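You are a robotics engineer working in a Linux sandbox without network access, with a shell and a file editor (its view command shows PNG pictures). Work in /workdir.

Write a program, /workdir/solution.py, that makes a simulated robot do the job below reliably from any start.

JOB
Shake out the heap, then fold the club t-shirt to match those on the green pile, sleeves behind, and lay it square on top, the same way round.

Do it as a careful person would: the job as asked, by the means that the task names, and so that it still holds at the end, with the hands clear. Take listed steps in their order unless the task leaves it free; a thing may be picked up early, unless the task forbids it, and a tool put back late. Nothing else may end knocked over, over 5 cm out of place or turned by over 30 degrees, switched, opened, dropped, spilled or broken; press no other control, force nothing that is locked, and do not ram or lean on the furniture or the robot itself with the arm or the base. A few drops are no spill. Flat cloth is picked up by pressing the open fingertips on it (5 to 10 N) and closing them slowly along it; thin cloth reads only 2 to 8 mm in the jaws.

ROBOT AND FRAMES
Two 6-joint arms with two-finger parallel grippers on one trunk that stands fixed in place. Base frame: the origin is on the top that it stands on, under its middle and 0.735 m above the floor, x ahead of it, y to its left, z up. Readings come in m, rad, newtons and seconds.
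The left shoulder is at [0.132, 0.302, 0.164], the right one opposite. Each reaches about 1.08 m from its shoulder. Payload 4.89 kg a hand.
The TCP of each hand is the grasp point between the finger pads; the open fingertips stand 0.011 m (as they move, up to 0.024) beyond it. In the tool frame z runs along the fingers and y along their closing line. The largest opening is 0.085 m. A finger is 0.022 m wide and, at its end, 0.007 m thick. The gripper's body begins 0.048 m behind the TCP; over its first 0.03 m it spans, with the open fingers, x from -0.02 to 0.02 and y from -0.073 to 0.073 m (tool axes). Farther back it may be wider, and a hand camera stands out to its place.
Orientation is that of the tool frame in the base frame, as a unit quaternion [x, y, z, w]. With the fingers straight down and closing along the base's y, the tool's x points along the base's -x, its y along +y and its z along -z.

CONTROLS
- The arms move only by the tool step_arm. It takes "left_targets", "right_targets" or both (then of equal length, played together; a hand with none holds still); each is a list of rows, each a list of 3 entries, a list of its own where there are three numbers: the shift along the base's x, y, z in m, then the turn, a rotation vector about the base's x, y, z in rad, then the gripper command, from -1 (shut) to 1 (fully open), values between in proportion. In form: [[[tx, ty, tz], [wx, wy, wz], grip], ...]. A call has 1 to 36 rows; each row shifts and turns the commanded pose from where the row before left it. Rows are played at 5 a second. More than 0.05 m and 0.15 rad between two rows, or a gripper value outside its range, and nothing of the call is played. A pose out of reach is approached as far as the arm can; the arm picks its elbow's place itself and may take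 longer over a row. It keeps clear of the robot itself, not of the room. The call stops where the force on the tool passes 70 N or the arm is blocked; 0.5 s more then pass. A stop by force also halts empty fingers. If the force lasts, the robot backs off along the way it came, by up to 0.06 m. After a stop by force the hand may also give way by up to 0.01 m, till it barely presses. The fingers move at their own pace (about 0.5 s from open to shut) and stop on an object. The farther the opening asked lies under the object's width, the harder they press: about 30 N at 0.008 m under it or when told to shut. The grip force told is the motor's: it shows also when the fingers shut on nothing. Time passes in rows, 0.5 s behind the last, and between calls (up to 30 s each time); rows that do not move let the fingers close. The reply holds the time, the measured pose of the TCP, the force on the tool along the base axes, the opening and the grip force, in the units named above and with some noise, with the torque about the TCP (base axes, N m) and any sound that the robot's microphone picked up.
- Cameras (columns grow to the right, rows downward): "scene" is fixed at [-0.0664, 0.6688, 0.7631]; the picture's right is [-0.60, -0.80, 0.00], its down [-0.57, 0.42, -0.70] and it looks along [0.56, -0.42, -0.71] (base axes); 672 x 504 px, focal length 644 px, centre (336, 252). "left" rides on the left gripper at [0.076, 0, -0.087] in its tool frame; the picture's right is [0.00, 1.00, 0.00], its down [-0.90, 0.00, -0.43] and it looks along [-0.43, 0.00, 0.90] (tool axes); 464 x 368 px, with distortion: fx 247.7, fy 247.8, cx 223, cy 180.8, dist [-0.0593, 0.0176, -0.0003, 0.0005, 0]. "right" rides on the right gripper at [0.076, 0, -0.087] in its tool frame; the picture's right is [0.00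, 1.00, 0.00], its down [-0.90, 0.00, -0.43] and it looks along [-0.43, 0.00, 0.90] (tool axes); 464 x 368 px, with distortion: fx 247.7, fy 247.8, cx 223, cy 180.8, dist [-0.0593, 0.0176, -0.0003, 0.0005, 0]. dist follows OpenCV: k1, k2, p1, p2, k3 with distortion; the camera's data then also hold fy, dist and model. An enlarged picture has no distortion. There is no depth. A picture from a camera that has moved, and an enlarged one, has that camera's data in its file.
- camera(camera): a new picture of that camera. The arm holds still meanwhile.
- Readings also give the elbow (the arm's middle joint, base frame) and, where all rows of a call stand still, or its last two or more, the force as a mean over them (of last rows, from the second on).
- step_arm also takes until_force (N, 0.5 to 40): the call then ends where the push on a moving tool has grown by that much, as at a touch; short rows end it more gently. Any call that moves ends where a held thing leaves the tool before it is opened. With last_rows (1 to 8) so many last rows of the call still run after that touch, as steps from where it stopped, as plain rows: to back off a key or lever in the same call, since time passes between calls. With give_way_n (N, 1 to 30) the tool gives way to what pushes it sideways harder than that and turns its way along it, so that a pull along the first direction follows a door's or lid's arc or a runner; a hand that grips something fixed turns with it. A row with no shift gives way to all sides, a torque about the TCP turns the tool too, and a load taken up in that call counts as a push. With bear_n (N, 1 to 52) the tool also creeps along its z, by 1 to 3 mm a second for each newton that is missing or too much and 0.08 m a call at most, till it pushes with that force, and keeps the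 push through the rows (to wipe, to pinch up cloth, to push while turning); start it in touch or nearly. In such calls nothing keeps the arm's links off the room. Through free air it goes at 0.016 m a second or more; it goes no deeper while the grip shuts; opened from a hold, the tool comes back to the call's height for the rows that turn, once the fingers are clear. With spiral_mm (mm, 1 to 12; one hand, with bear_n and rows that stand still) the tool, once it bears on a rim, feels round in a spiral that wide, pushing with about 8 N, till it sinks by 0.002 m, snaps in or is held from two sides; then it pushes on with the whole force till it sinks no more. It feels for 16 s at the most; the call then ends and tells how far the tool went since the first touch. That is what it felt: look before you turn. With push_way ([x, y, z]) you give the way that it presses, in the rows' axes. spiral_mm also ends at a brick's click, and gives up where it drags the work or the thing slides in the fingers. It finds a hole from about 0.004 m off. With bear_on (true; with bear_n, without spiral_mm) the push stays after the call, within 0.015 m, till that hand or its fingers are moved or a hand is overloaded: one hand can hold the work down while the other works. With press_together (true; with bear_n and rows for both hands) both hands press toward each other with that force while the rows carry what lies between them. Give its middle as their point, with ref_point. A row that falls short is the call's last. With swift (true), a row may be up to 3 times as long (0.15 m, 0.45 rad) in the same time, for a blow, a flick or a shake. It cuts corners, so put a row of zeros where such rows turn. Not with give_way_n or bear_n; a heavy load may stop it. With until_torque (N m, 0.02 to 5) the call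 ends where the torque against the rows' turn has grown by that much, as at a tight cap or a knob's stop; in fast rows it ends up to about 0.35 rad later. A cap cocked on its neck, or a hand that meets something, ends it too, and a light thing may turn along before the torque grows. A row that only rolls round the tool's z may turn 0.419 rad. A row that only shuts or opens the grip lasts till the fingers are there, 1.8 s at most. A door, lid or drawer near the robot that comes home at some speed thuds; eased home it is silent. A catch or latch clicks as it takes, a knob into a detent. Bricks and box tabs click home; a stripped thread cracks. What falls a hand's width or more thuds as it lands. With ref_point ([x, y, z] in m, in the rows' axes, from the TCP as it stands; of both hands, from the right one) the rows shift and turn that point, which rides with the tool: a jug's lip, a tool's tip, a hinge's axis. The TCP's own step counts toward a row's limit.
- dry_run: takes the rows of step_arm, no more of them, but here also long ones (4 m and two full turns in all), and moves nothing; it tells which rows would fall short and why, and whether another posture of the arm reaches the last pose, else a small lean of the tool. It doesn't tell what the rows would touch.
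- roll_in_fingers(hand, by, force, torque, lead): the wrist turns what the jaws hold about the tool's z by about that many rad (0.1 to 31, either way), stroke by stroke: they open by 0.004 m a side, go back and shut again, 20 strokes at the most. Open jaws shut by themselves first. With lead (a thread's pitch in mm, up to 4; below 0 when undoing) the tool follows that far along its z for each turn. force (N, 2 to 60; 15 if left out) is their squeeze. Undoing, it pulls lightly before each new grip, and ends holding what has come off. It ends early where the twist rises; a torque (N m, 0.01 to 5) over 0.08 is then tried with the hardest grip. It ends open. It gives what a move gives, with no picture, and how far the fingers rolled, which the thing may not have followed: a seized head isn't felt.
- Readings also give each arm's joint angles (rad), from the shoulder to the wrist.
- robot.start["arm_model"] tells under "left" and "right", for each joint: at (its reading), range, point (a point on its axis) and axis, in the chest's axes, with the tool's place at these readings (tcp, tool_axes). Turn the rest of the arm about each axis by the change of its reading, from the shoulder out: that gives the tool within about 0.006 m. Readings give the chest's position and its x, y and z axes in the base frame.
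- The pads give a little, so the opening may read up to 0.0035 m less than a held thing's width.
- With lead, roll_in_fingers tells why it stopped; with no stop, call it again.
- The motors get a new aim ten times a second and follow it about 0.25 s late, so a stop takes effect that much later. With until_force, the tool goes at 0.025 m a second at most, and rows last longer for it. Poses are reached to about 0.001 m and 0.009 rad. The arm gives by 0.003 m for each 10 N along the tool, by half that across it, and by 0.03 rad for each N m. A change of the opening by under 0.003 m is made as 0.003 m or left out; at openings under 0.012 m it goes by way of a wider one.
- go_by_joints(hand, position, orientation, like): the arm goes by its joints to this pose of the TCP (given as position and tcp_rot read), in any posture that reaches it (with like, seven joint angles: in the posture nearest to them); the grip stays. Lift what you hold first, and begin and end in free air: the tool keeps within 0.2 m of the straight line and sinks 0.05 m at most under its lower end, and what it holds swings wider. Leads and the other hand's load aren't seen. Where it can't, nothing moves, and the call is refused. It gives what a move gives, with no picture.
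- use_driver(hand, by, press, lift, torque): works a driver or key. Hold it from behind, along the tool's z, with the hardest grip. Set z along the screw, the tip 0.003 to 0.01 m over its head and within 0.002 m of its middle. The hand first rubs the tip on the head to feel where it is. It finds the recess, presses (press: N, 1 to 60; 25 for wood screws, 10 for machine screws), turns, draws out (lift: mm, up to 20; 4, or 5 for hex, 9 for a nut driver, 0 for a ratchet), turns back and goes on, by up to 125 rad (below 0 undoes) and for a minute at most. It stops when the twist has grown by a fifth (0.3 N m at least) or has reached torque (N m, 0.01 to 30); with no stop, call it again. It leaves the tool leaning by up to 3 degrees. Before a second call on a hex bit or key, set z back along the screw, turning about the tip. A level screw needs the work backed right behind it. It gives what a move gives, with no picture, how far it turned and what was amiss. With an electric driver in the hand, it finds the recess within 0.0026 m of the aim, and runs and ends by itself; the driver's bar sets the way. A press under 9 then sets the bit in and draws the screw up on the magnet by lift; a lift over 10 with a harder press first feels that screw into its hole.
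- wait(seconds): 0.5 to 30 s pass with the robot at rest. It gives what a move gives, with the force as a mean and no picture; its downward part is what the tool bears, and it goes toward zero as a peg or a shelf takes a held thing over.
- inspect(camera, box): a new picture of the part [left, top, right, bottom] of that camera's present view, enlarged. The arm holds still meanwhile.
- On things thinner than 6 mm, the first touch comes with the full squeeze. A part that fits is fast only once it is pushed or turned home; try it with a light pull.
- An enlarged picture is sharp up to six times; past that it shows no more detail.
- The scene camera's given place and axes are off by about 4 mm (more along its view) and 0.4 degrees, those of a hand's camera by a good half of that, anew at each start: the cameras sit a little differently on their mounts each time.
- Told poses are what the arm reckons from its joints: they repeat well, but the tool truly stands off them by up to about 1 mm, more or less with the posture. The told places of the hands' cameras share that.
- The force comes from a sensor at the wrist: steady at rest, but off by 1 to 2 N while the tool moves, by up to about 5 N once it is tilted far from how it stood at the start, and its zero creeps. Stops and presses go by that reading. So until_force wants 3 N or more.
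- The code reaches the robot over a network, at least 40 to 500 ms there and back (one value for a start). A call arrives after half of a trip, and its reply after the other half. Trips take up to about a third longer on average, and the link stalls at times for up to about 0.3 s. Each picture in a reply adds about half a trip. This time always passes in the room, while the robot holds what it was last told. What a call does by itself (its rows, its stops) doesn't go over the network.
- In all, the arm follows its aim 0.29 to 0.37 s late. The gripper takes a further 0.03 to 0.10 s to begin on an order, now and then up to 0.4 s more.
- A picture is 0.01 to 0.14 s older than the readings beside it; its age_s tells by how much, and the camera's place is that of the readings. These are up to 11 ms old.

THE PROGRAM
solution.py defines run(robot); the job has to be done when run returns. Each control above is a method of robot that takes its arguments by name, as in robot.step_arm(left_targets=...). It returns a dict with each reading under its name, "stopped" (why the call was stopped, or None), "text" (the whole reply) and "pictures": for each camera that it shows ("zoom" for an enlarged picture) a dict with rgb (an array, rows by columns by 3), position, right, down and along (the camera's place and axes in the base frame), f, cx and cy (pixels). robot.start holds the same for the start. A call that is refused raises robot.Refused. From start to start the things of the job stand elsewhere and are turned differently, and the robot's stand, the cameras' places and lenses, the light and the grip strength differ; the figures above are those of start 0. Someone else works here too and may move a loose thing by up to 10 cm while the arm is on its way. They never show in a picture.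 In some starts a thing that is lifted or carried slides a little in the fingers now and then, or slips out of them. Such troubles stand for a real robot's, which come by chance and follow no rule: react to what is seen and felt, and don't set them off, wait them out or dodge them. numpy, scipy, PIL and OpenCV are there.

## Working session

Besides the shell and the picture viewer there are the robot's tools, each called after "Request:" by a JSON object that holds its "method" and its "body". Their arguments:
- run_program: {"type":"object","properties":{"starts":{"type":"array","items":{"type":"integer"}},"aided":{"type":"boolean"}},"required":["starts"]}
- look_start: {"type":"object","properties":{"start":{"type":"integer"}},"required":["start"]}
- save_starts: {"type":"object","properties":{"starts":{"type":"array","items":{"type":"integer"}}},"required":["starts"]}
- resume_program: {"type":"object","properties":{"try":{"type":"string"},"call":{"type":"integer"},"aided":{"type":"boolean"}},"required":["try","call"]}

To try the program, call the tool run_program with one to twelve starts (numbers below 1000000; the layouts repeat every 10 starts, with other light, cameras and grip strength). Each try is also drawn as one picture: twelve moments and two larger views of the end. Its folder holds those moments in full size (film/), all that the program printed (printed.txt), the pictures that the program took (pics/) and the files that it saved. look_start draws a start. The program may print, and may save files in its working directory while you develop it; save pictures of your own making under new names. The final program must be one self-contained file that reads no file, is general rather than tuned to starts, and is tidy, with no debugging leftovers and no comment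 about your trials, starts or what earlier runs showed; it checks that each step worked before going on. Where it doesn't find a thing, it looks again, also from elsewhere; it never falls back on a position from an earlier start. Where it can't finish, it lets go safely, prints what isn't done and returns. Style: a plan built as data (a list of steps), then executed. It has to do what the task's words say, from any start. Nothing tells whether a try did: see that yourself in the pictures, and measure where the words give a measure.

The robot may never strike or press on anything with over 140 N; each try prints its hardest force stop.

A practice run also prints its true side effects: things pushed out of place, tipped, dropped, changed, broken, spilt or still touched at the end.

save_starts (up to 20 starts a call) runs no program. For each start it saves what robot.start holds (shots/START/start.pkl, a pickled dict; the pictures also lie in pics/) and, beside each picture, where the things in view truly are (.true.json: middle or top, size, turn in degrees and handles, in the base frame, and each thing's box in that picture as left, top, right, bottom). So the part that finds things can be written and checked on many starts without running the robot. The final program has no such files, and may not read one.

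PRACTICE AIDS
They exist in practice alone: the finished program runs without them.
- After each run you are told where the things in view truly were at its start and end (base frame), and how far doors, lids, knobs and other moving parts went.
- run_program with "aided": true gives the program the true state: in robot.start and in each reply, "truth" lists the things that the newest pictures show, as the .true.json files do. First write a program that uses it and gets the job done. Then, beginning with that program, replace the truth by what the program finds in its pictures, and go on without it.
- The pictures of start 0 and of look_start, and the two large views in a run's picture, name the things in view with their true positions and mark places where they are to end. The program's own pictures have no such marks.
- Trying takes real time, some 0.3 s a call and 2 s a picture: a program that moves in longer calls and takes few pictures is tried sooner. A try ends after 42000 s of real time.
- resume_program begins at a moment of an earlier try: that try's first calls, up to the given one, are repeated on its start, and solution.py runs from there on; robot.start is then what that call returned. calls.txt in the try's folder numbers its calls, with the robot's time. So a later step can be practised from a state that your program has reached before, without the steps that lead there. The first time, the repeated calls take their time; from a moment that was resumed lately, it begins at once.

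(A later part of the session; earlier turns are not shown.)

```bash
cd /workdir; cat src/c_steps.py
```

```text
# -------------------------------------------------------------------------------------- finding

class Job:
    """The arms, and what has been found out so far."""

    def __init__(self, robot):
        self.arms = Arms(robot)
        self.home = self.pile = None    # the frames of the pile's own place and of where it is
        self.pushed = self.stacked = False
        self.collar = 0                 # the way the shirt's collar points
        self.used = []                  # places at which the shirt is not to be taken up next


Flank = namedtuple('Flank', 'frame side hem sleeve')
PILE_SEARCH = [(0.05, 0.66), (0.3, 0.62), (0.3, 0.3), (0.3, 0.0)]


def see_shirt(job, height=0.003):
    """The shirt's silhouette, from over the table's middle and, if need be, from its sides."""
    pictures = []
    for view in (overview, aside):
        job.arms.travel({h: view(h) for h in HANDS})
        pictures += [job.arms.picture(h) for h in HANDS]
        found = shapes(pictures, height, without=job.pile)
        if found and abs(found[0].centre[1]) < 0.3:
            break
    if not found:
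        raise Setback('the shirt is not to be seen')
    return found[0]


def see_around(job, spot, sides=(0.03,)):
    """The green things round this spot, the nearest first, from so far to its left."""
    pictures = []
    for side in sides:
        job.arms.travel({'left': looking_down([spot[0] + 0.12, spot[1] + side, 0.42]), 'right': aside('right')})
        pictures.append(job.arms.picture('left'))
    return sorted(shapes(pictures, 0.05 if job.stacked else 0.025), key=lambda shape: norm(shape.centre - spot))


def find_pile(job):
    """The pile's silhouette. Until the pile has been pushed, its own place is where it is seen."""
    for spot in ([job.pile.origin] if job.pile else []) + PILE_SEARCH:
        for shape in see_around(job, spot):
            if len(shape.white) * CELL ** 2 < 0.005:
                continue
            angle = job.pile.angle if job.pushed else bearing(shape.white.mean(axis=0) - shape.centre)
            frame = shape.fit(PILE.values(), shape.box(angle)[0])
            if np.mean([shape.follows(part, frame) for part in PILE.values()]) > (0.5 if job.pushed else 0.8):
                job.pile, job.home = frame, job.home if job.pushed else frame
                return shape
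    raise Setback('the pile is not to be seen')


def lies_apart(job):
    """Whether the shirt is to be seen clear of the pile."""
    try:
        return beyond_pile(job.pile, see_shirt(job).rim).min() > 0.036
    except Setback:
        return False


def find_bare_pile(job):
    if job.pushed and not lies_apart(job):
        raise Setback('the shirt is not clear of the pile')
    return find_pile(job)


def hand_for(place):
    return 'left' if place[1] > 0 else 'right'


def within_reach(place):
    clear_of_mast = place[0] > 0.12 or abs(place[1]) > 0.14
    return clear_of_mast and -0.13 < place[0] < TABLE_EDGE + 0.01 and norm(place - BASE[hand_for(place)]) > 0.21


def find_tip(job):
    """A corner of cloth that stands out from the heap, and the way it points."""
    heap = see_shirt(job, 0.01)
    places = [p for p in heap.rim[::2] if within_reach(p) and norm(p - BASE[hand_for(p)]) > 0.24]
    if not places:
        raise Setback('no edge of the shirt is within reach')
    place = min(places, key=lambda p: heap.tip(p)[0] - 2 * norm(p - heap.centre)
                + sum(norm(p - used) < 0.07 for used in job.used))
    return place, unit(heap.tip(place)[1] + unit(place - heap.centre))


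def flank(shirt, frame, side):
    """One side's hem corner and sleeve end, as found on the rim."""
    return Flank(frame, side, shirt.corner(frame.place(HEM_CORNER * [side, 1]), [side, -1] @ frame.axes, 0.14),
                 shirt.corner(frame.place(SLEEVE_CORNER * [side, 1]), [side, 0.2] @ frame.axes, 0.05))


def open_sleeves(shirt):
    """The sides on which the sleeve and the collar lie flat, the farthest from the robot first."""
    found = []
    for side in (1, -1):
        parts = [SHIRT['cuff', side], SHIRT['shoulder', side], SHIRT['neck', 1], SHIRT['neck', -1]]
        shares, frame = max((([shirt.follows(part, frame) for part in parts], frame)
                             for frame in shirt.search(parts)), key=lambda item: sum(item[0]))
        if shares[0] >= 0.6 and min(shares[1], np.mean(shares[2:])) >= 0.75:
            found.append(flank(shirt, frame, side))
    return sorted((f for f in found if f.hem is not None), key=lambda f: -f.sleeve[0])


def triangle_side(shirt):
    """The side of a shirt that lies doubled on its diagonal: the longer of the triangle's legs."""
    first = shirt.rim[np.linalg.norm(shirt.rim - shirt.centre, axis=1).argmax()]
    second = shirt.rim[np.linalg.norm(shirt.rim - first, axis=1).argmax()]
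    apex = shirt.rim[abs(Frame(first, bearing(second - first)).local(shirt.rim)[:, 0]).argmax()]
    short, long = sorted((first, second), key=lambda end: norm(end - apex))
    is_triangle = shirt.area < 0.1 and norm(first - second) > 0.52 and norm(short - apex) > 0.26
    return [(apex, long)] if is_triangle else []


def find_side(job):
    """Where to take a hem corner and the end of the sleeve on the same side, and the hem's hand."""
    shirt = see_shirt(job)
    for corners in [(f.hem, f.sleeve) for f in open_sleeves(shirt)] + triangle_side(shirt):
        hem, sleeve = (corner - 0.022 * shirt.tip(corner)[1] for corner in corners)
        leftward = unit(hem - sleeve) @ toward(90 + 35 * np.sign(hem[1] + sleeve[1]))
        if (shirt.tip(corners[0])[0] < 0.36 and 0.25 < norm(hem - sleeve) < 0.41 and abs(leftward) > 0.25
                and within_reach(hem) and within_reach(sleeve)):
            return hem, sleeve, 'left' if leftward > 0 else 'right'
    raise Setback('no side of the shirt lies open')


def hem_hand_of(frame):
    """The hand at the hem's end of a shirt that lies across the table."""
    return 'left' if frame.ahead[1] < 0 else 'right'


def far_half(job):
    """The shirt's silhouette and its side that lies far from the robot, if that half is flat."""
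    shirt = see_shirt(job)
    for frame, side, _, _ in open_sleeves(shirt):
        parts = [part for (name, sign), part in SHIRT.items() if sign == side or name == 'neck']
        frame = shirt.fit(parts, frame)
        across = side == SIDE[hem_hand_of(frame)] and abs(frame.ahead[1]) > 0.85
        if across and min(shirt.follows(part, frame, 0.022) for part in parts) >= 0.7:
            return shirt, flank(shirt, frame, side)
    raise Setback('the shirt does not lie flat')


def print_shows(shirt, frame):
    return shirt.white_area(frame, (-0.09, 0.2), (0.09, 0.4)) > 0.004


def find_face_up(job):
    shirt, far = far_half(job)
    if shirt.area < 0.15 or not print_shows(shirt, far.frame):
        raise Setback('the shirt does not lie open and face up')
    return far


def find_one_side_in(job):
    shirt, far = far_half(job)
    u, v = far.frame.local(shirt.points).T
    edges = [np.max(-far.side * u[abs(v - level) < 0.03], initial=0) for level in np.arange(0.04, 0.44, 0.06)]
    if print_shows(shirt, far.frame) or min(edges) < 0.07 or max(edges) > 0.13:
        raise Setback('the first side is not folded straight')
    return far


def find_rectangle(job, height, shortest, longest, full):
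    """The shirt's silhouette, frame and length, if it fills so much of a rectangle as wide as the pile."""
    shirt = see_shirt(job, height)
    frame, width, length = shirt.box(job.collar)
    if not (-0.022 < width - PILE_WIDTH < 0.015 and shortest < length < longest and shirt.area > full * width * length):
        raise Setback('the shirt is not folded square')
    job.collar = frame.angle
    return shirt, frame, length


def find_strip(job):
    """The frame that runs from the middle of the hem through the middle of the chest, and the length."""
    shirt, frame, length = find_rectangle(job, 0.008, 0.45, 0.49, 0.82)
    along = frame.local(shirt.points)[:, 1] + length / 2
    hem, chest = (shirt.points[abs(along - level) < 0.02].mean(axis=0) for level in (0.04, 0.39))
    return Frame(hem + 0.04 * unit(hem - chest), bearing(chest - hem)), length


def find_folded(job):
    return find_rectangle(job, 0.012, 0.222, 0.255, 0.88)[1:]


def find_set_aside(job):
    frame, length = find_folded(job)
    if norm(frame.origin - WAITING_SPOT) > 0.04 or abs(frame.angle) > 20:
        raise Setback('the folded shirt does not lie ready')
    return frame, length


def find_stacked(job):
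    """Looks down both sides of the pile, to see that the shirt's edges and its print lie right."""
    for shirt in see_around(job, job.pile.origin, (-0.1, 0.1))[:1]:
        whole_print = shirt.white_area(job.pile, (-0.1, -0.05), (0.1, 0.11)) > 0.008
        if (whole_print and beyond_pile(job.pile, shirt.rim).max() < 0.018
                and norm(job.pile.local(shirt.white).mean(axis=0) - PRINT_PLACE) < 0.02):
            return shirt
    raise Setback('the shirt does not lie square on the pile')


def is_home(job):
    return norm(job.pile.origin - job.home.origin) < 0.025 and abs(wrap(job.pile.angle - job.home.angle)) < 12


def find_pile_home(job):
    pile = find_pile(job)
    if not is_home(job):
        raise Setback('the pile is not in its place')
    return pile


def find_still_square(job):
    pile = find_pile(job)
    if beyond_pile(job.pile, pile.rim).max() > 0.025:
        raise Setback('the shirt has shifted on the pile')
    return pile


def find_shirt_on_pile(job):
    """The grips to try on a shirt that has come to lie on the pile or against it."""
    if not job.pushed or lies_apart(job):
        return []
    pile, yaw = job.pile, heading('left', job.pile.origin)
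    grips = [edge_grip(pile.at(0, 0.075), pile.ahead, 0.06, yaw), Grip(pile.origin, yaw, 0.08)]
    for shape in see_around(job, pile.origin)[:1]:
        beside = shape.points[beyond_pile(pile, shape.points) > 0.05]
        if len(beside) * CELL ** 2 > 0.003:
            grips.insert(0, Grip(beside[shape.outside(beside).argmin()], yaw, 0.06))
    return grips


# ---------------------------------------------------------------------------------- shaking out

POCKET = np.array([-0.075, 0.21])       # between the mast and the left arm's base
HEM_SPOT = np.array([0.118, 0.165])     # where the left hand lays a hem corner; the right one, opposite


def take_lowest(arms, hand):
    """Grips the lowest point of what the other hand holds high. Tells how far apart the grips are."""
    top = arms.at[OTHER[hand]][:3]
    for _ in range(3):
        far = arms.picture(hand)
        first = lowest_point(far, top)
        q = pointing(hand, first, 70, OPEN)
        arms.move({hand: changed(q, -0.12 * fingers(q) - 0.02 * UP)})
        near = arms.picture(hand)
        second = lowest_point(near, top)
        sights = np.array([second - near['position'], far['position'] - first])
        depth = np.linalg.lstsq(sights.T, far['position'] - near['position'], rcond=None)[0][0]
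        q[:3] = near['position'] + np.clip(depth, 0.7, 1.35) * sights[0] + 0.016 * UP
        shut = changed(q, opening=SHUT)
        arms.move({hand: changed(q, -0.06 * fingers(q))}, {hand: q}, {hand: shut}, {hand: shut}, step=0.035)
        if arms.has_cloth(hand) and arms.reply[hand + '_opening'] < 0.012:
            arms.holding.add(hand)
            return norm(q[:3] - top)
        arms.move({hand: q}, {hand: q}, {hand: changed(q, -0.1 * fingers(q))}, {hand: watching(hand)})
        arms.robot.wait(seconds=2)
    raise Mishap('the lowest corner was not caught')


def hand_over(arms, hand):
    """The other hand lets go, and this one holds the shirt high."""
    other = OTHER[hand]
    taking = pointing(hand, [0.38, 0.06 * SIDE[hand], 0.58], 25, roll=-50)
    leaving = pointing(other, [0.38, 0.2 * SIDE[other], 0.44], 15)
    loose = changed(leaving, opening=OPEN)
    arms.holding.discard(other)
    arms.move({other: leaving, hand: taking}, {other: loose}, {other: loose},
              {other: changed(loose, [0, 0.03 * SIDE[other], -0.03]), hand: (taking + holding_high(hand)) / 2},
              {other: watching(other), hand: holding_high(hand)})


def draw_taut(arms, most):
    """Parts the hands until the cloth pulls, and tells how wide it is then."""
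    rows = int(np.clip((most - arms.at['left'][1] + arms.at['right'][1]) / 0.01, 1, 36))
    arms.play({h: [([0, 0.005 * SIDE[h], 0], STILL, SHUT)] * rows for h in HANDS}, until_force=3)
    return arms.at['left'][1] - arms.at['right'][1]


def shake_and_lay(arms, width, *stations):
    """Shakes the shirt, lets it hang down beyond the table's edge and draws it up over the edge."""
    swing = np.array([0.08, 0, -0.05])
    arms.move(abreast(width + 0.012, tilt=10))
    arms.play({h: [(shift, STILL, SHUT) for shift in (swing, STILL, -swing, STILL) * 2] for h in HANDS}, swift=True)
    arms.move(*[abreast(width, (x, 0), z) for x, z in ((0.54, 0.48), (0.54, 0.10), (0.45, 0.06))], *stations)


def shake_out(job, tip):
    """Passes the shirt from hand to hand until it hangs by opposite corners, and lays it down so."""
    arms, (place, way), holder = job.arms, tip, hand_for(tip[0])
    job.used.append(place)
    place = place - 0.018 * way
    arms.travel({OTHER[holder]: aside(OTHER[holder])})
    pinch(arms, {holder: Grip(place, jaw_yaw([-way[1], way[0]], heading(holder, place)), 0.06)}, 0.011)
    arms.move(arms.each([holder], by=0.15 * UP), {holder: pointing(holder, [0.37, 0.55 * place[1], 0.5])},
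              {holder: holding_high(holder, roll=0), OTHER[holder]: watching(OTHER[holder])})
    for enough in (0.58, 0.535, 0.535, 0):
        taker = OTHER[holder]
        width = take_lowest(arms, taker)
        if width > 0.49 or not enough:
            spread = abreast(width - 0.02, tilt=10)
            arms.move({h: changed((spread[h] + arms.at[h]) / 2, [0, 0.03 * SIDE[h], 0]) for h in HANDS}, spread)
            width = draw_taut(arms, 0.605)
        if width > enough:
            break
        hand_over(arms, taker)
        holder = taker
    width -= 0.02
    line = Frame(POCKET - width / 2 * toward(132), 42)
    shake_and_lay(arms, width, abreast(width, (0.33, -0.02), 0.04, 10), abreast(width, (0.21, -0.04), 0.04, 28),
                  abreast(width, line.origin, 0.04, line.angle))
    job.used = [arms.at[h][:2] for h in HANDS]
    let_go(arms, LIFT_OFF, {h: SIDE[h] * line.left for h in HANDS})


def lay_flat(job, side):
    """Hangs the shirt by one side and lays it across the table, with that side next to the robot."""
    arms, (hem, sleeve, hem_hand) = job.arms, side
    places = {hem_hand: hem, OTHER[hem_hand]: sleeve}
    angle, width = wrap(bearing(places['left'] - places['right']) - 90), norm(hem - sleeve)
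    pinch(arms, {h: Grip(p, np.clip(angle - 90 * SIDE[h], heading(h, p) - 168, heading(h, p) + 168), 0.045)
                 for h, p in places.items()})
    arms.move(arms.each(HANDS, by=0.1 * UP), abreast(width, (hem + sleeve) / 4 + [0.18, 0], 0.33, angle / 2),
              abreast(min(width, 0.34), tilt=10))
    width = 0.915 * draw_taut(arms, 0.425)
    if width < 0.34:
        raise Mishap('the hands did not have a side of the shirt')
    sign = SIDE[hem_hand]
    line = Frame(HEM_SPOT * [1, sign] + width / 2 * toward(-115 * sign), -25 * sign)
    shake_and_lay(arms, width, abreast(width, line.origin, 0.035, line.angle))
    job.used = []
    let_go(arms, LIFT_OFF, {h: unit(0.5 * SIDE[h] * line.left - line.ahead) for h in HANDS})


# -------------------------------------------------------------------------------------- folding

# Where the grips at hem and sleeve are put down, from the shirt's middle toward the side they come from.
# The hem's flaps are folded wider than the chest's, so that they stay shut when the shirt is lifted.
FIRST_FLAP, SECOND_FLAP = (0.03, -0.012), (0.055, 0.002)
HEM_DEPTH = 0.045


def pinch_far_side(arms, far, sleeve_depth):
    """Pinches the side's edge at the hem and at the end of the sleeve."""
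    outward, ahead, hem_hand = far.side * far.frame.left, far.frame.ahead, hem_hand_of(far.frame)
    holds = {hem_hand: (far.hem + 0.004 * ahead, 0.030), OTHER[hem_hand]: (far.sleeve + 0.014 * ahead, sleeve_depth)}
    pinch(arms, {h: edge_grip(edge - depth * outward, outward, depth + 0.005, -90 * SIDE[h])
                 for h, (edge, depth) in holds.items()})


def fold_first_side(job, far):
    """Lays the shirt face down by its far side, and folds that side in without letting go."""
    arms, sign, hem_hand = job.arms, far.side, hem_hand_of(far.frame)
    pinch_far_side(arms, far, 0.045)
    arms.move(arms.each(HANDS, by=[-0.02, 0, 0.1]), abreast(0.367, (0.38, 0), 0.35))
    turned = Frame((0, 0), -100 * sign)
    frame = Frame(HEM_SPOT * [1, sign] - turned.at(-0.1315 * sign, 0.014), turned.angle)
    inward = sign * frame.left
    moves = {hem_hand: (0.014, -0.1315, -FIRST_FLAP[0], 0), OTHER[hem_hand]: (0.378, -0.23, -FIRST_FLAP[1], -8)}
    shake_and_lay(arms, 0.377, {h: on_tips(h, [*frame.at(sign * start, v), 0.008], -9 * sign - 90 * SIDE[h], lean * inward)
                                for h, (v, start, _, lean) in moves.items()})
    fold_over(arms, {h: frame.at(sign * end, v) for h, (v, _, end, _) in moves.items()}, lean=30 * inward)
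    let_go(arms, DRAW_OUT, dict.fromkeys(HANDS, inward))


def fold_second_side(job, far):
    arms, frame, hem_hand = job.arms, far.frame, hem_hand_of(far.frame)
    job.collar = frame.angle
    pinch_far_side(arms, far, 0.039)
    fold_over(arms, {hem_hand: frame.at(SECOND_FLAP[0] * far.side, 0.017),
                     OTHER[hem_hand]: frame.at(SECOND_FLAP[1] * far.side, 0.378)})
    inward = -far.side * frame.left
    let_go(arms, SMOOTH_OUT, {hem_hand: 0.8 * inward, OTHER[hem_hand]: inward})


def fold_in_half(job, strip):
    """Draws the strip straight by its hem, and folds the hem up to the collar."""
    arms, (frame, length), hem_hand = job.arms, strip, hem_hand_of(strip[0])
    outward, depth, drawn = SIDE[hem_hand] * frame.left, HEM_DEPTH, 0.09
    holds = {hem_hand: (0.065, 24), OTHER[hem_hand]: (-0.065, -8)}
    grips = {h: edge_grip(frame.at(0, depth) + u * outward, -frame.ahead, depth + 0.008, -180 * SIDE[h],
                          lean * outward) for h, (u, lean) in holds.items()}
    pinch(arms, grips, 0.011)
    arms.move(arms.each(HANDS, by=0.003 * UP), arms.each(HANDS, by=[*(-drawn * frame.ahead), 0.003]), step=0.035)
    landing = length - max(0, 0.464 - length)       # the chest's half stays as long as the pile
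    fold_over(arms, {h: g.place + (landing - 2 * depth - drawn) * frame.ahead for h, g in grips.items()}, height=0.022)
    let_go(arms, SMOOTH_OUT, dict.fromkeys(HANDS, 1.25 * frame.ahead))
    arms.move({hem_hand: overview(hem_hand)})


def set_aside(job, folded):
    """Slides the folded shirt under two fingertips to the right, its collar away from the robot."""
    arms, frame = job.arms, folded[0]
    shift, turn = WAITING_SPOT - frame.origin, -1.05 * frame.angle
    q = on_tips('right', [*frame.origin, 0.013], jaw_yaw(frame.left, heading('right', frame.origin) - turn / 2),
                opening=0.08)
    arms.move({'left': aside('left'), 'right': changed(q, z=0.15)}, {'right': q})
    rows = min(30, int(max(norm(shift) / 0.015, abs(turn) / 6)) + 1)
    job.collar = 0
    arms.play({'right': [(STILL, STILL, 0.08)] * 3 + [(np.r_[shift, 0] / rows, np.radians(turn) / rows * UP, 0.08)] * rows},
              bear_n=5)
    arms.move(arms.each(['right'], by=0.1 * UP))


# ------------------------------------------------------------------------------------- stacking

# A push: its direction and the hand's yaw in the pile's frame, the fingers' lean by the hand's x,
# how near to the goal is near enough, and how far before it to stop and look.
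Push = namedtuple('Push', 'way yaw leans near pause')
OUTWARD = Push(0, 0, ((-0.13, -0.04, 0.12, 0.2), (0, 20, 22, 0)), 0.04, 0)
RIGHTWARD = Push(-90, -90, ((0,), (0,)), 0.04, 0)
LEFTWARD = Push(90, -90, ((0,), (10,)), 0.06, 0)
HOMEWARD = Push(180, 0, ((0,), (20,)), 0.015, 0.07)
PILE_CORNER, PILE_IN_FRONT = Frame((0.335, 0.70), 3), Frame((0.345, 0.15), -3)

# The fingers' way down onto the pile: how far behind its end they are, in hanging lengths and in shares
# of the last pull that draws the shirt smooth, how high above the pile, in hanging lengths, and their lean.
LAYING = [(1, 1, 1.05, 0), (0.9, 1, 0.92, 8), (0.65, 1, 0.74, 22), (0.39, 0.9, 0.49, 40), (0.11, 0.5, 0.225, 58),
          (0, 0, 0.06, 68)]
DRAG = 0.04


def on_arc(start, goal, share):
    """The frame that lies this share of the way along the arc between two frames."""
    chord, turn = goal.origin - start.origin, wrap(goal.angle - start.angle)
    bulge = share * (1 - share) * np.radians(turn) / 2 * np.array([chord[1], -chord[0]])
    return Frame(start.origin + share * chord + bulge, start.angle + share * turn)


def pushing(push, frame, gap=0.0, rise=0.0):
    """The left hand's pose with both open fingertips on the table, against a side of the pile."""
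    way = toward(frame.angle + push.way)
    place = frame.origin - ((PILE_WIDTH if push.way % 180 else PILE_LENGTH) / 2 + gap) * way
    place = place + (0.012 * frame.left if push is OUTWARD else 0)
    lean = np.interp(place[0], *push.leans)
    ahead, up = 0.011 * toward(lean)
    return {'left': on_tips('left', [*(place - ahead * way), 0.0015 + up + rise], frame.angle + push.yaw,
                            -lean * way, OPEN, off_window)}


def slide_pile(job, push, goal):
    """Pushes the pile until it is at the goal, allowing for how it lagged and turned before."""
    arms, way, lag, twist = job.arms, toward(goal.angle + push.way), 0, 0
    for _ in range(4):
        distance = (goal.origin - job.pile.origin) @ way
        if distance < push.near:
            return
        start, end = (Frame(f.origin + lag * way, f.angle + twist) for f in (job.pile, goal))
        shares = np.linspace(0, 1 - push.pause / distance if distance > 2 * push.pause else 1, int(distance / 0.04) + 2)
        path, gap = [on_arc(start, end, share) for share in shares], 0.018 + lag
        arms.move(pushing(push, start, gap, 0.14), pushing(push, start, gap, 0.07), safe=off_window)
        arms.move(pushing(push, start, gap, 0.008), safe=off_window, until_force=8)
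        job.pushed, job.pile = True, path[-1]
        arms.move(pushing(push, start, gap), *[pushing(push, frame) for frame in path], step=0.02, safe=off_window)
        arms.move(*[pushing(push, path[-1], *off) for off in ((0.012, 0), (0.02, 0.02), (0.02, 0.12))], safe=off_window)
        find_pile(job)
        lag = np.clip((path[-1].origin - job.pile.origin) @ way, -0.005, 0.015)
        twist = np.clip(wrap(path[-1].angle - job.pile.angle), -8, 8)
        if norm(job.pile.origin - path[-1].origin) > 0.06:
            break
    raise Mishap('the pile did not follow the hand')


def fetch_pile(job, _):
    find_pile(job)
    slide_pile(job, OUTWARD, PILE_CORNER)
    slide_pile(job, RIGHTWARD, PILE_IN_FRONT)


def lay_on_pile(job, folded):
    """Lifts the shirt by its fold with both hands, and lays it down on the pile collar first."""
    arms, (frame, length) = job.arms, folded
    depth, half, splay = 0.04, 0.072, 9
    fold, hanging = Frame(frame.at(0, depth - length / 2), frame.angle), length - depth + 0.005

    def both(over, v, z, lean=0):
        return {h: on_tips(h, [*over.at(SIDE[h] * half, v), z], over.angle - 90 * SIDE[h],
                           lean * over.ahead + splay * SIDE[h] * over.left) for h in HANDS}

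    pinch(arms, {h: edge_grip(fold.at(SIDE[h] * half, 0), -fold.ahead, depth + 0.012, fold.angle - 90 * SIDE[h],
                              splay * SIDE[h] * fold.left) for h in HANDS}, 0.013)
    clear = hanging + PILE_HEIGHT + 0.04
    lift = [(0, 0.03), (0.025, 0.10), (0.07, 0.17), (0.11, hanging + 0.02), (0.10, clear)]
    arms.move(*[both(fold, v, z) for v, z in lift], step=0.03)
    lay = [(0.104 - behind * hanging - drawn * DRAG, PILE_HEIGHT + above * hanging, lean)
           for behind, drawn, above, lean in LAYING]
    arms.move(both(job.pile, lay[0][0], clear), step=0.03)
    arms.move(*[both(job.pile, *station) for station in lay], step=0.025)
    job.stacked = True
    let_go(arms, SLIDE_OUT, dict.fromkeys(HANDS, job.pile.ahead))
    arms.move({h: overview(h) for h in HANDS})


def make_room(job, _):
    """Slides the pile out of the middle of the table, to where a push can take it home."""
    x = job.pile.origin[0]
    y = job.home.origin[1] + (x - job.home.origin[0]) * np.tan(np.radians(job.home.angle / 2))
    if x > 0.25:
        slide_pile(job, LEFTWARD, Frame((PILE_IN_FRONT.origin[0], y + 0.005), 3))


def return_pile(job, pile):
    if is_home(job):
        return
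    if job.pile.origin[0] < job.home.origin[0] + 0.03:
        slide_pile(job, OUTWARD, PILE_CORNER)
    make_room(job, pile)
    slide_pile(job, HOMEWARD, job.home)


def take_off(job, grips):
    """Lifts the shirt off the pile by the first grip that holds, and puts it down apart."""
    arms, job.stacked = job.arms, False
    for grip in grips:
        try:
            arms.travel({'left': pointing('left', [*grip.place, 0.3], opening=OPEN), 'right': aside('right')})
            pinch(arms, {'left': grip}, 0.07)
            arms.move(arms.each(['left'], z=0.3), {'left': pointing('left', [0.36, grip.place[1], 0.55])})
        except Mishap:
            stand_back(arms)
        else:
            stand_back(arms)
            return


def clear_hands(job, _):
    job.arms.travel({h: aside(h) for h in HANDS})


# ------------------------------------------------------------------------------------- the plan

# Each step first finds what it needs, which checks the step before it. If things do not lie so,
# the work goes back to the step named last; after a mishap the same step begins anew.
Step = namedtuple('Step', 'aim find do back_to')
START_OVER = [
    Step('take the shirt off the pile', find_shirt_on_pile, take_off, None)]
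PLAN = [
    Step('have the pile out of the way', find_bare_pile, make_room, 'take the shirt off the pile'),
    Step('shake out the heap', find_tip, shake_out, 'have the pile out of the way'),
    Step('lay the shirt flat', find_side, lay_flat, 'shake out the heap'),
    Step('turn it over and fold one side in', find_face_up, fold_first_side, 'lay the shirt flat'),
    Step('fold the other side in', find_one_side_in, fold_second_side, 'lay the shirt flat'),
    Step('fold it in half', find_strip, fold_in_half, 'lay the shirt flat'),
    Step('set it aside', find_folded, set_aside, 'take the shirt off the pile'),
    Step('slide the pile out', find_set_aside, fetch_pile, 'set it aside'),
    Step('lay the shirt on the pile', find_set_aside, lay_on_pile, 'set it aside'),
    Step('see that it lies square', find_stacked, None, 'take the shirt off the pile'),
    Step('slide the pile back', find_pile, return_pile, None),
    Step('see that the pile is in its place', find_pile_home, None, 'slide the pile back'),
    Step('take the hands clear', find_still_square, clear_hands, 'take the shirt off the pile')]
GIVE_UP = [
    Step('put the pile back', find_pile, return_pile, None),
    Step('take the hands clear', find_pile_home, clear_hands, None)]
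TRIES = 5
TIME_ALLOWED = 1600         # seconds after which no step is gone back to


def carry_out(job, steps):
    """Does the steps in turn, going back where one has not worked. Returns those left undone."""
    every = START_OVER + PLAN
    tries, upset = {}, False
    while steps:
        step = steps[0]
        tries.update({later.aim: 0 for later in steps[1:]}, **{step.aim: tries.get(step.aim, 0) + 1})
        try:
            if upset:
                upset = False
                stand_back(job.arms)
            if tries[step.aim] > TRIES:
                raise Setback('it has been tried often enough')
            found = step.find(job)
            if step.do:
                step.do(job, found)
            steps = steps[1:]
        except Mishap as mishap:
            print(f'Failed to {step.aim}: {mishap}.')
            upset = True
            if tries[step.aim] > 2 * TRIES:
                break
        except Setback as setback:
            print(f'Cannot {step.aim} yet: {setback}.')
            if step.back_to is None or job.arms.reply['time_s'] > TIME_ALLOWED:
                break
            steps = every[[earlier.aim for earlier in every].index(step.back_to):]
    return steps


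def run(robot):
    job = Job(robot)
    undone = carry_out(job, PLAN)
    if not undone:
        print('The shirt lies folded on the pile.')
        return
    print('Not done:', '; '.join(step.aim for step in undone))
    try:
        stand_back(job.arms)
    except Mishap:
        job.arms.play({h: [(STILL, STILL, OPEN)] * 3 for h in HANDS})
    if job.pushed and not is_home(job) and carry_out(job, GIVE_UP):
        print('The pile is not back in its place.')
```

Request:
{"method": "run_program", "body": {"starts": [32,33,34,35,36,37], "aided": true}}

```text
start 32: the program ran to its end; ended at 1004 s after 358 calls; force stops 0; side effects: club tee is still touched; picture: runs/025_start32/film.png
truly, at the start (base frame, m): green club t-shirt middle [0.292, 0.456, 0.03], its own corners (two of the hem, then the upper outer ends) [[0.279, 0.535, 0.002], [0.261, 0.454, 0.005], [0.209, 0.432, 0.001], [0.35, 0.543, 0.001]], the middle of its top edge [0.31, 0.356, 0.009], 18% lying open
truly, at the end (base frame, m): green club t-shirt middle [0.208, 0.072, 0.003], its own corners (two of the hem, then the upper outer ends) [[0.396, -0.16, 0.018], [0.098, -0.173, 0.021], [-0.067, 0.176, 0.01], [0.47, 0.206, 0.004]], the middle of its top edge [0.193, 0.288, 0.002], 97% lying open
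Cannot turn it over and fold one side in yet: the shirt does not lie flat.
Cannot turn it over and fold one side in yet: the shirt does not lie flat.
Cannot lay the shirt flat yet: no side of the shirt lies open.
Cannot turn it over and fold one side in yet: the shirt does not lie flat.
Cannot turn it over and fold one side in yet: the shirt does not lie open and face up.
Cannot see that it lies square yet: FORCED.
Failed to lay the shirt flat: the fingers closed on nothing.
Cannot lay the shirt flat yet: no side of the shirt lies open.
Cannot lay the shirt flat yet: no side of the shirt lies open.
Cannot turn it over and fold one side in yet: the shirt does not lie flat.
Cannot turn it over and fold one side in yet: the shirt does not lie open and face up.
Cannot turn it over and fold one side in yet: the shirt does not lie open and face up.
Not done: turn it over and fold one side in; fold the other side in; fold it in half; set it aside; slide the pile out; lay the shirt on the pile; see that it lies square; slide the pile back; see that the pile is in its place; take the hands clear
real 9892 calls 358

start 33: the program ran to its end; ended at 1106 s after 423 calls; force stops 0; side effects: none; picture: runs/025_start33/film.png
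truly, at the start (base frame, m): green club t-shirt middle [0.296, 0.457, 0.03], its own corners (two of the hem, then the upper outer ends) [[0.331, 0.529, 0.002], [0.27, 0.473, 0.005], [0.214, 0.485, 0.001], [0.394, 0.494, 0.001]], the middle of its top edge [0.253, 0.365, 0.009], 18% lying open
truly, at the end (base frame, m): green club t-shirt middle [0.068, 0.656, 0.055], its own corners (two of the hem, then the upper outer ends) [[-0.035, 0.601, 0.049], [0.001, 0.724, 0.06], [0.034, 0.633, 0.058], [0.042, 0.682, 0.055]], the middle of its top edge [-0.057, 0.67, 0.043], 30% lying open
Cannot see that it lies square yet: FORCED.
Cannot turn it over and fold one side in yet: the shirt does not lie flat.
Cannot turn it over and fold one side in yet: the shirt does not lie flat.
Cannot turn it over and fold one side in yet: the shirt does not lie flat.
Failed to lay the shirt flat: the hands did not have a side of the shirt.
Cannot lay the shirt flat yet: no side of the shirt lies open.
Failed to lay the shirt flat: the hands did not have a side of the shirt.
Cannot lay the shirt flat yet: no side of the shirt lies open.
Cannot turn it over and fold one side in yet: the shirt does not lie flat.
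Cannot lay the shirt flat yet: no side of the shirt lies open.
Cannot turn it over and fold one side in yet: the shirt does not lie open and face up.
The shirt lies folded on the pile.
real 11025 calls 423

start 34: the program ran to its end; ended at 997 s after 363 calls; force stops 0; side effects: none; picture: runs/025_start34/film.png
truly, at the start (base frame, m): green club t-shirt middle [0.296, 0.443, 0.03], its own corners (two of the hem, then the upper outer ends) [[0.286, 0.364, 0.002], [0.326, 0.437, 0.005], [0.383, 0.443, 0.001], [0.216, 0.377, 0.001]], the middle of its top edge [0.307, 0.544, 0.009], 18% lying open
truly, at the end (base frame, m): green club t-shirt middle [0.321, -0.161, 0.041], its own corners (two of the hem, then the upper outer ends) [[0.378, -0.102, 0.004], [0.34, -0.132, 0.001], [0.288, -0.133, 0.001], [0.267, -0.185, 0.07]], the middle of its top edge [0.303, -0.255, 0.022], 14% lying open
Cannot lay the shirt flat yet: no side of the shirt lies open.
Cannot lay the shirt flat yet: no side of the shirt lies open.
Cannot see that it lies square yet: FORCED.
Cannot turn it over and fold one side in yet: the shirt does not lie flat.
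Cannot slide the pile out yet: the shirt is not folded square.
Cannot set it aside yet: the shirt is not folded square.
Failed to lay the shirt flat: the hands did not have a side of the shirt.
Cannot lay the shirt flat yet: no side of the shirt lies open.
Failed to lay the shirt flat: the cloth slipped from the fingers.
Cannot lay the shirt flat yet: no side of the shirt lies open.
Not done: lay the shirt flat; turn it over and fold one side in; fold the other side in; fold it in half; set it aside; slide the pile out; lay the shirt on the pile; see that it lies square; slide the pile back; see that the pile is in its place; take the hands clear
real 9350 calls 363

start 35: the program ran to its end; ended at 1091 s after 383 calls; force stops 0; side effects: none; picture: runs/025_start35/film.png
truly, at the start (base frame, m): green club t-shirt middle [0.292, 0.456, 0.03], its own corners (two of the hem, then the upper outer ends) [[0.28, 0.535, 0.002], [0.262, 0.455, 0.005], [0.209, 0.433, 0.001], [0.351, 0.542, 0.001]], the middle of its top edge [0.309, 0.356, 0.009], 17% lying open
truly, at the end (base frame, m): green club t-shirt middle [0.174, 0.05, 0.006], its own corners (two of the hem, then the upper outer ends) [[0.295, 0.112, 0.002], [0.298, -0.23, 0.009], [0.412, 0.09, 0.005], [-0.085, 0.19, 0.001]], the middle of its top edge [0.163, 0.201, 0.015], 55% lying open
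Cannot turn it over and fold one side in yet: the shirt does not lie open and face up.
Cannot lay the shirt flat yet: no side of the shirt lies open.
Cannot turn it over and fold one side in yet: the shirt does not lie open and face up.
Cannot see that it lies square yet: FORCED.
Cannot turn it over and fold one side in yet: the shirt does not lie flat.
Cannot turn it over and fold one side in yet: the shirt does not lie flat.
Cannot lay the shirt flat yet: no side of the shirt lies open.
Failed to lay the shirt flat: the hands did not have a side of the shirt.
Cannot lay the shirt flat yet: no side of the shirt lies open.
Failed to lay the shirt flat: the hands did not have a side of the shirt.
Cannot lay the shirt flat yet: no side of the shirt lies open.
Failed to shake out the heap: the cloth slipped from the fingers.
Cannot lay the shirt flat yet: no side of the shirt lies open.
Not done: lay the shirt flat; turn it over and fold one side in; fold the other side in; fold it in half; set it aside; slide the pile out; lay the shirt on the pile; see that it lies square; slide the pile back; see that the pile is in its place; take the hands clear
real 10636 calls 383

start 36: the program ran to its end; ended at 983 s after 377 calls; force stops 0; side effects: none; picture: runs/025_start36/film.png
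truly, at the start (base frame, m): green club t-shirt middle [0.294, 0.443, 0.03], its own corners (two of the hem, then the upper outer ends) [[0.252, 0.375, 0.002], [0.318, 0.425, 0.005], [0.373, 0.408, 0.001], [0.193, 0.415, 0.001]], the middle of its top edge [0.344, 0.531, 0.009], 18% lying open; folded green t-shirt middle [0.11, 0.658, 0.031], turned 92.0 degrees
truly, at the end (base frame, m): green club t-shirt middle [0.118, 0.661, 0.057], its own corners (two of the hem, then the upper outer ends) [[0.041, 0.58, 0.056], [0.033, 0.702, 0.058], [0.084, 0.626, 0.05], [0.067, 0.669, 0.064]], the middle of its top edge [-0.016, 0.654, 0.042], 28% lying open
Cannot lay the shirt flat yet: no side of the shirt lies open.
Cannot turn it over and fold one side in yet: the shirt does not lie flat.
Cannot lay the shirt flat yet: no side of the shirt lies open.
Failed to shake out the heap: the lowest corner was not caught.
Cannot turn it over and fold one side in yet: the shirt does not lie open and face up.
Cannot see that it lies square yet: FORCED.
Cannot turn it over and fold one side in yet: the shirt does not lie flat.
Cannot turn it over and fold one side in yet: the shirt does not lie open and face up.
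The shirt lies folded on the pile.
real 9241 calls 377

start 37: the program ran to its end; ended at 1087 s after 377 calls; force stops 0; side effects: club tee is still touched; picture: runs/025_start37/film.png
truly, at the start (base frame, m): green club t-shirt middle [0.296, 0.457, 0.03], its own corners (two of the hem, then the upper outer ends) [[0.329, 0.53, 0.002], [0.27, 0.472, 0.005], [0.214, 0.483, 0.001], [0.393, 0.496, 0.001]], the middle of its top edge [0.255, 0.364, 0.009], 18% lying open
truly, at the end (base frame, m): green club t-shirt middle [0.211, 0.063, 0.005], its own corners (two of the hem, then the upper outer ends) [[0.099, -0.163, 0.046], [0.385, -0.09, 0.009], [0.464, 0.221, 0.001], [-0.033, 0.14, 0.016]], the middle of its top edge [0.181, 0.271, 0.002], 83% lying open
Failed to lay the shirt flat: the hands did not have a side of the shirt.
Cannot lay the shirt flat yet: no side of the shirt lies open.
Cannot turn it over and fold one side in yet: the shirt does not lie flat.
Cannot see that it lies square yet: FORCED.
Cannot lay the shirt flat yet: no side of the shirt lies open.
Cannot see that it lies square yet: the shirt does not lie square on the pile.
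Cannot turn it over and fold one side in yet: the shirt does not lie flat.
Not done: turn it over and fold one side in; fold the other side in; fold it in half; set it aside; slide the pile out; lay the shirt on the pile; see that it lies square; slide the pile back; see that the pile is in its place; take the hands clear
real 10145 calls 377
```

```bash
cd /workdir; ls runs/ | tail -8; python3 dev/res.py 025 stacked 2>&1 | tail -40
```

```text
024_start30
024_start31
025_start32
025_start33
025_start34
025_start35
025_start36
025_start37
start32/pile_188.pkl ['0.04'] corners [[-98, -121], [106, -113], [-106, 106], [96, 116]] hem [[-76, -94], [49, -78]] neck [   4. -126.] top 0.077 open 0.3
start33/pile_102.pkl ['0.04', '0.015'] corners [[-119, -103], [125, -95], [-110, 104], [109, 124]] hem [[-91, -99], [56, -97]] neck [  26. -115.] top 0.073 open 0.31
start33/pile_399.pkl ['0.04', '0.015'] corners [[-86, -113], [119, -91], [-112, 112], [106, 119]] hem [[-56, -89], [68, -57]] neck [  12. -112.] top 0.079 open 0.3
start34/pile_155.pkl ['0.04'] corners [[-94, -118], [112, -106], [-110, 104], [96, 120]] hem [[-50, -108], [39, -92]] neck [  13. -125.] top 0.076 open 0.29
start35/pile_152.pkl ['0.04'] corners [[-92, -112], [126, -101], [-96, 108], [96, 122]] hem [[-57, -106], [102, -102]] neck [  26. -119.] top 0.075 open 0.3
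start36/pile_208.pkl ['0.04', '0.015'] corners [[-102, -107], [118, -109], [-95, 114], [117, 118]] hem [[-56, -79], [75, -81]] neck [   9. -127.] top 0.076 open 0.32
start36/pile_353.pkl ['0.04', '0.015'] corners [[-104, -107], [100, -110], [-100, 107], [99, 125]] hem [[-72, -71], [50, -68]] neck [   7. -121.] top 0.08 open 0.28
start37/pile_151.pkl ['0.04', '0.015'] corners [[-77, -123], [121, -101], [-103, 104], [95, 121]] hem [[-59, -82], [43, -92]] neck [  24. -122.] top 0.074 open 0.3
start37/pile_296.pkl ['0.04', '0.015'] corners [[-142, -101], [113, -104], [-104, 97], [99, 114]] hem [[-107, -78], [55, -84]] neck [  15. -125.] top 0.078 open 0.32
```

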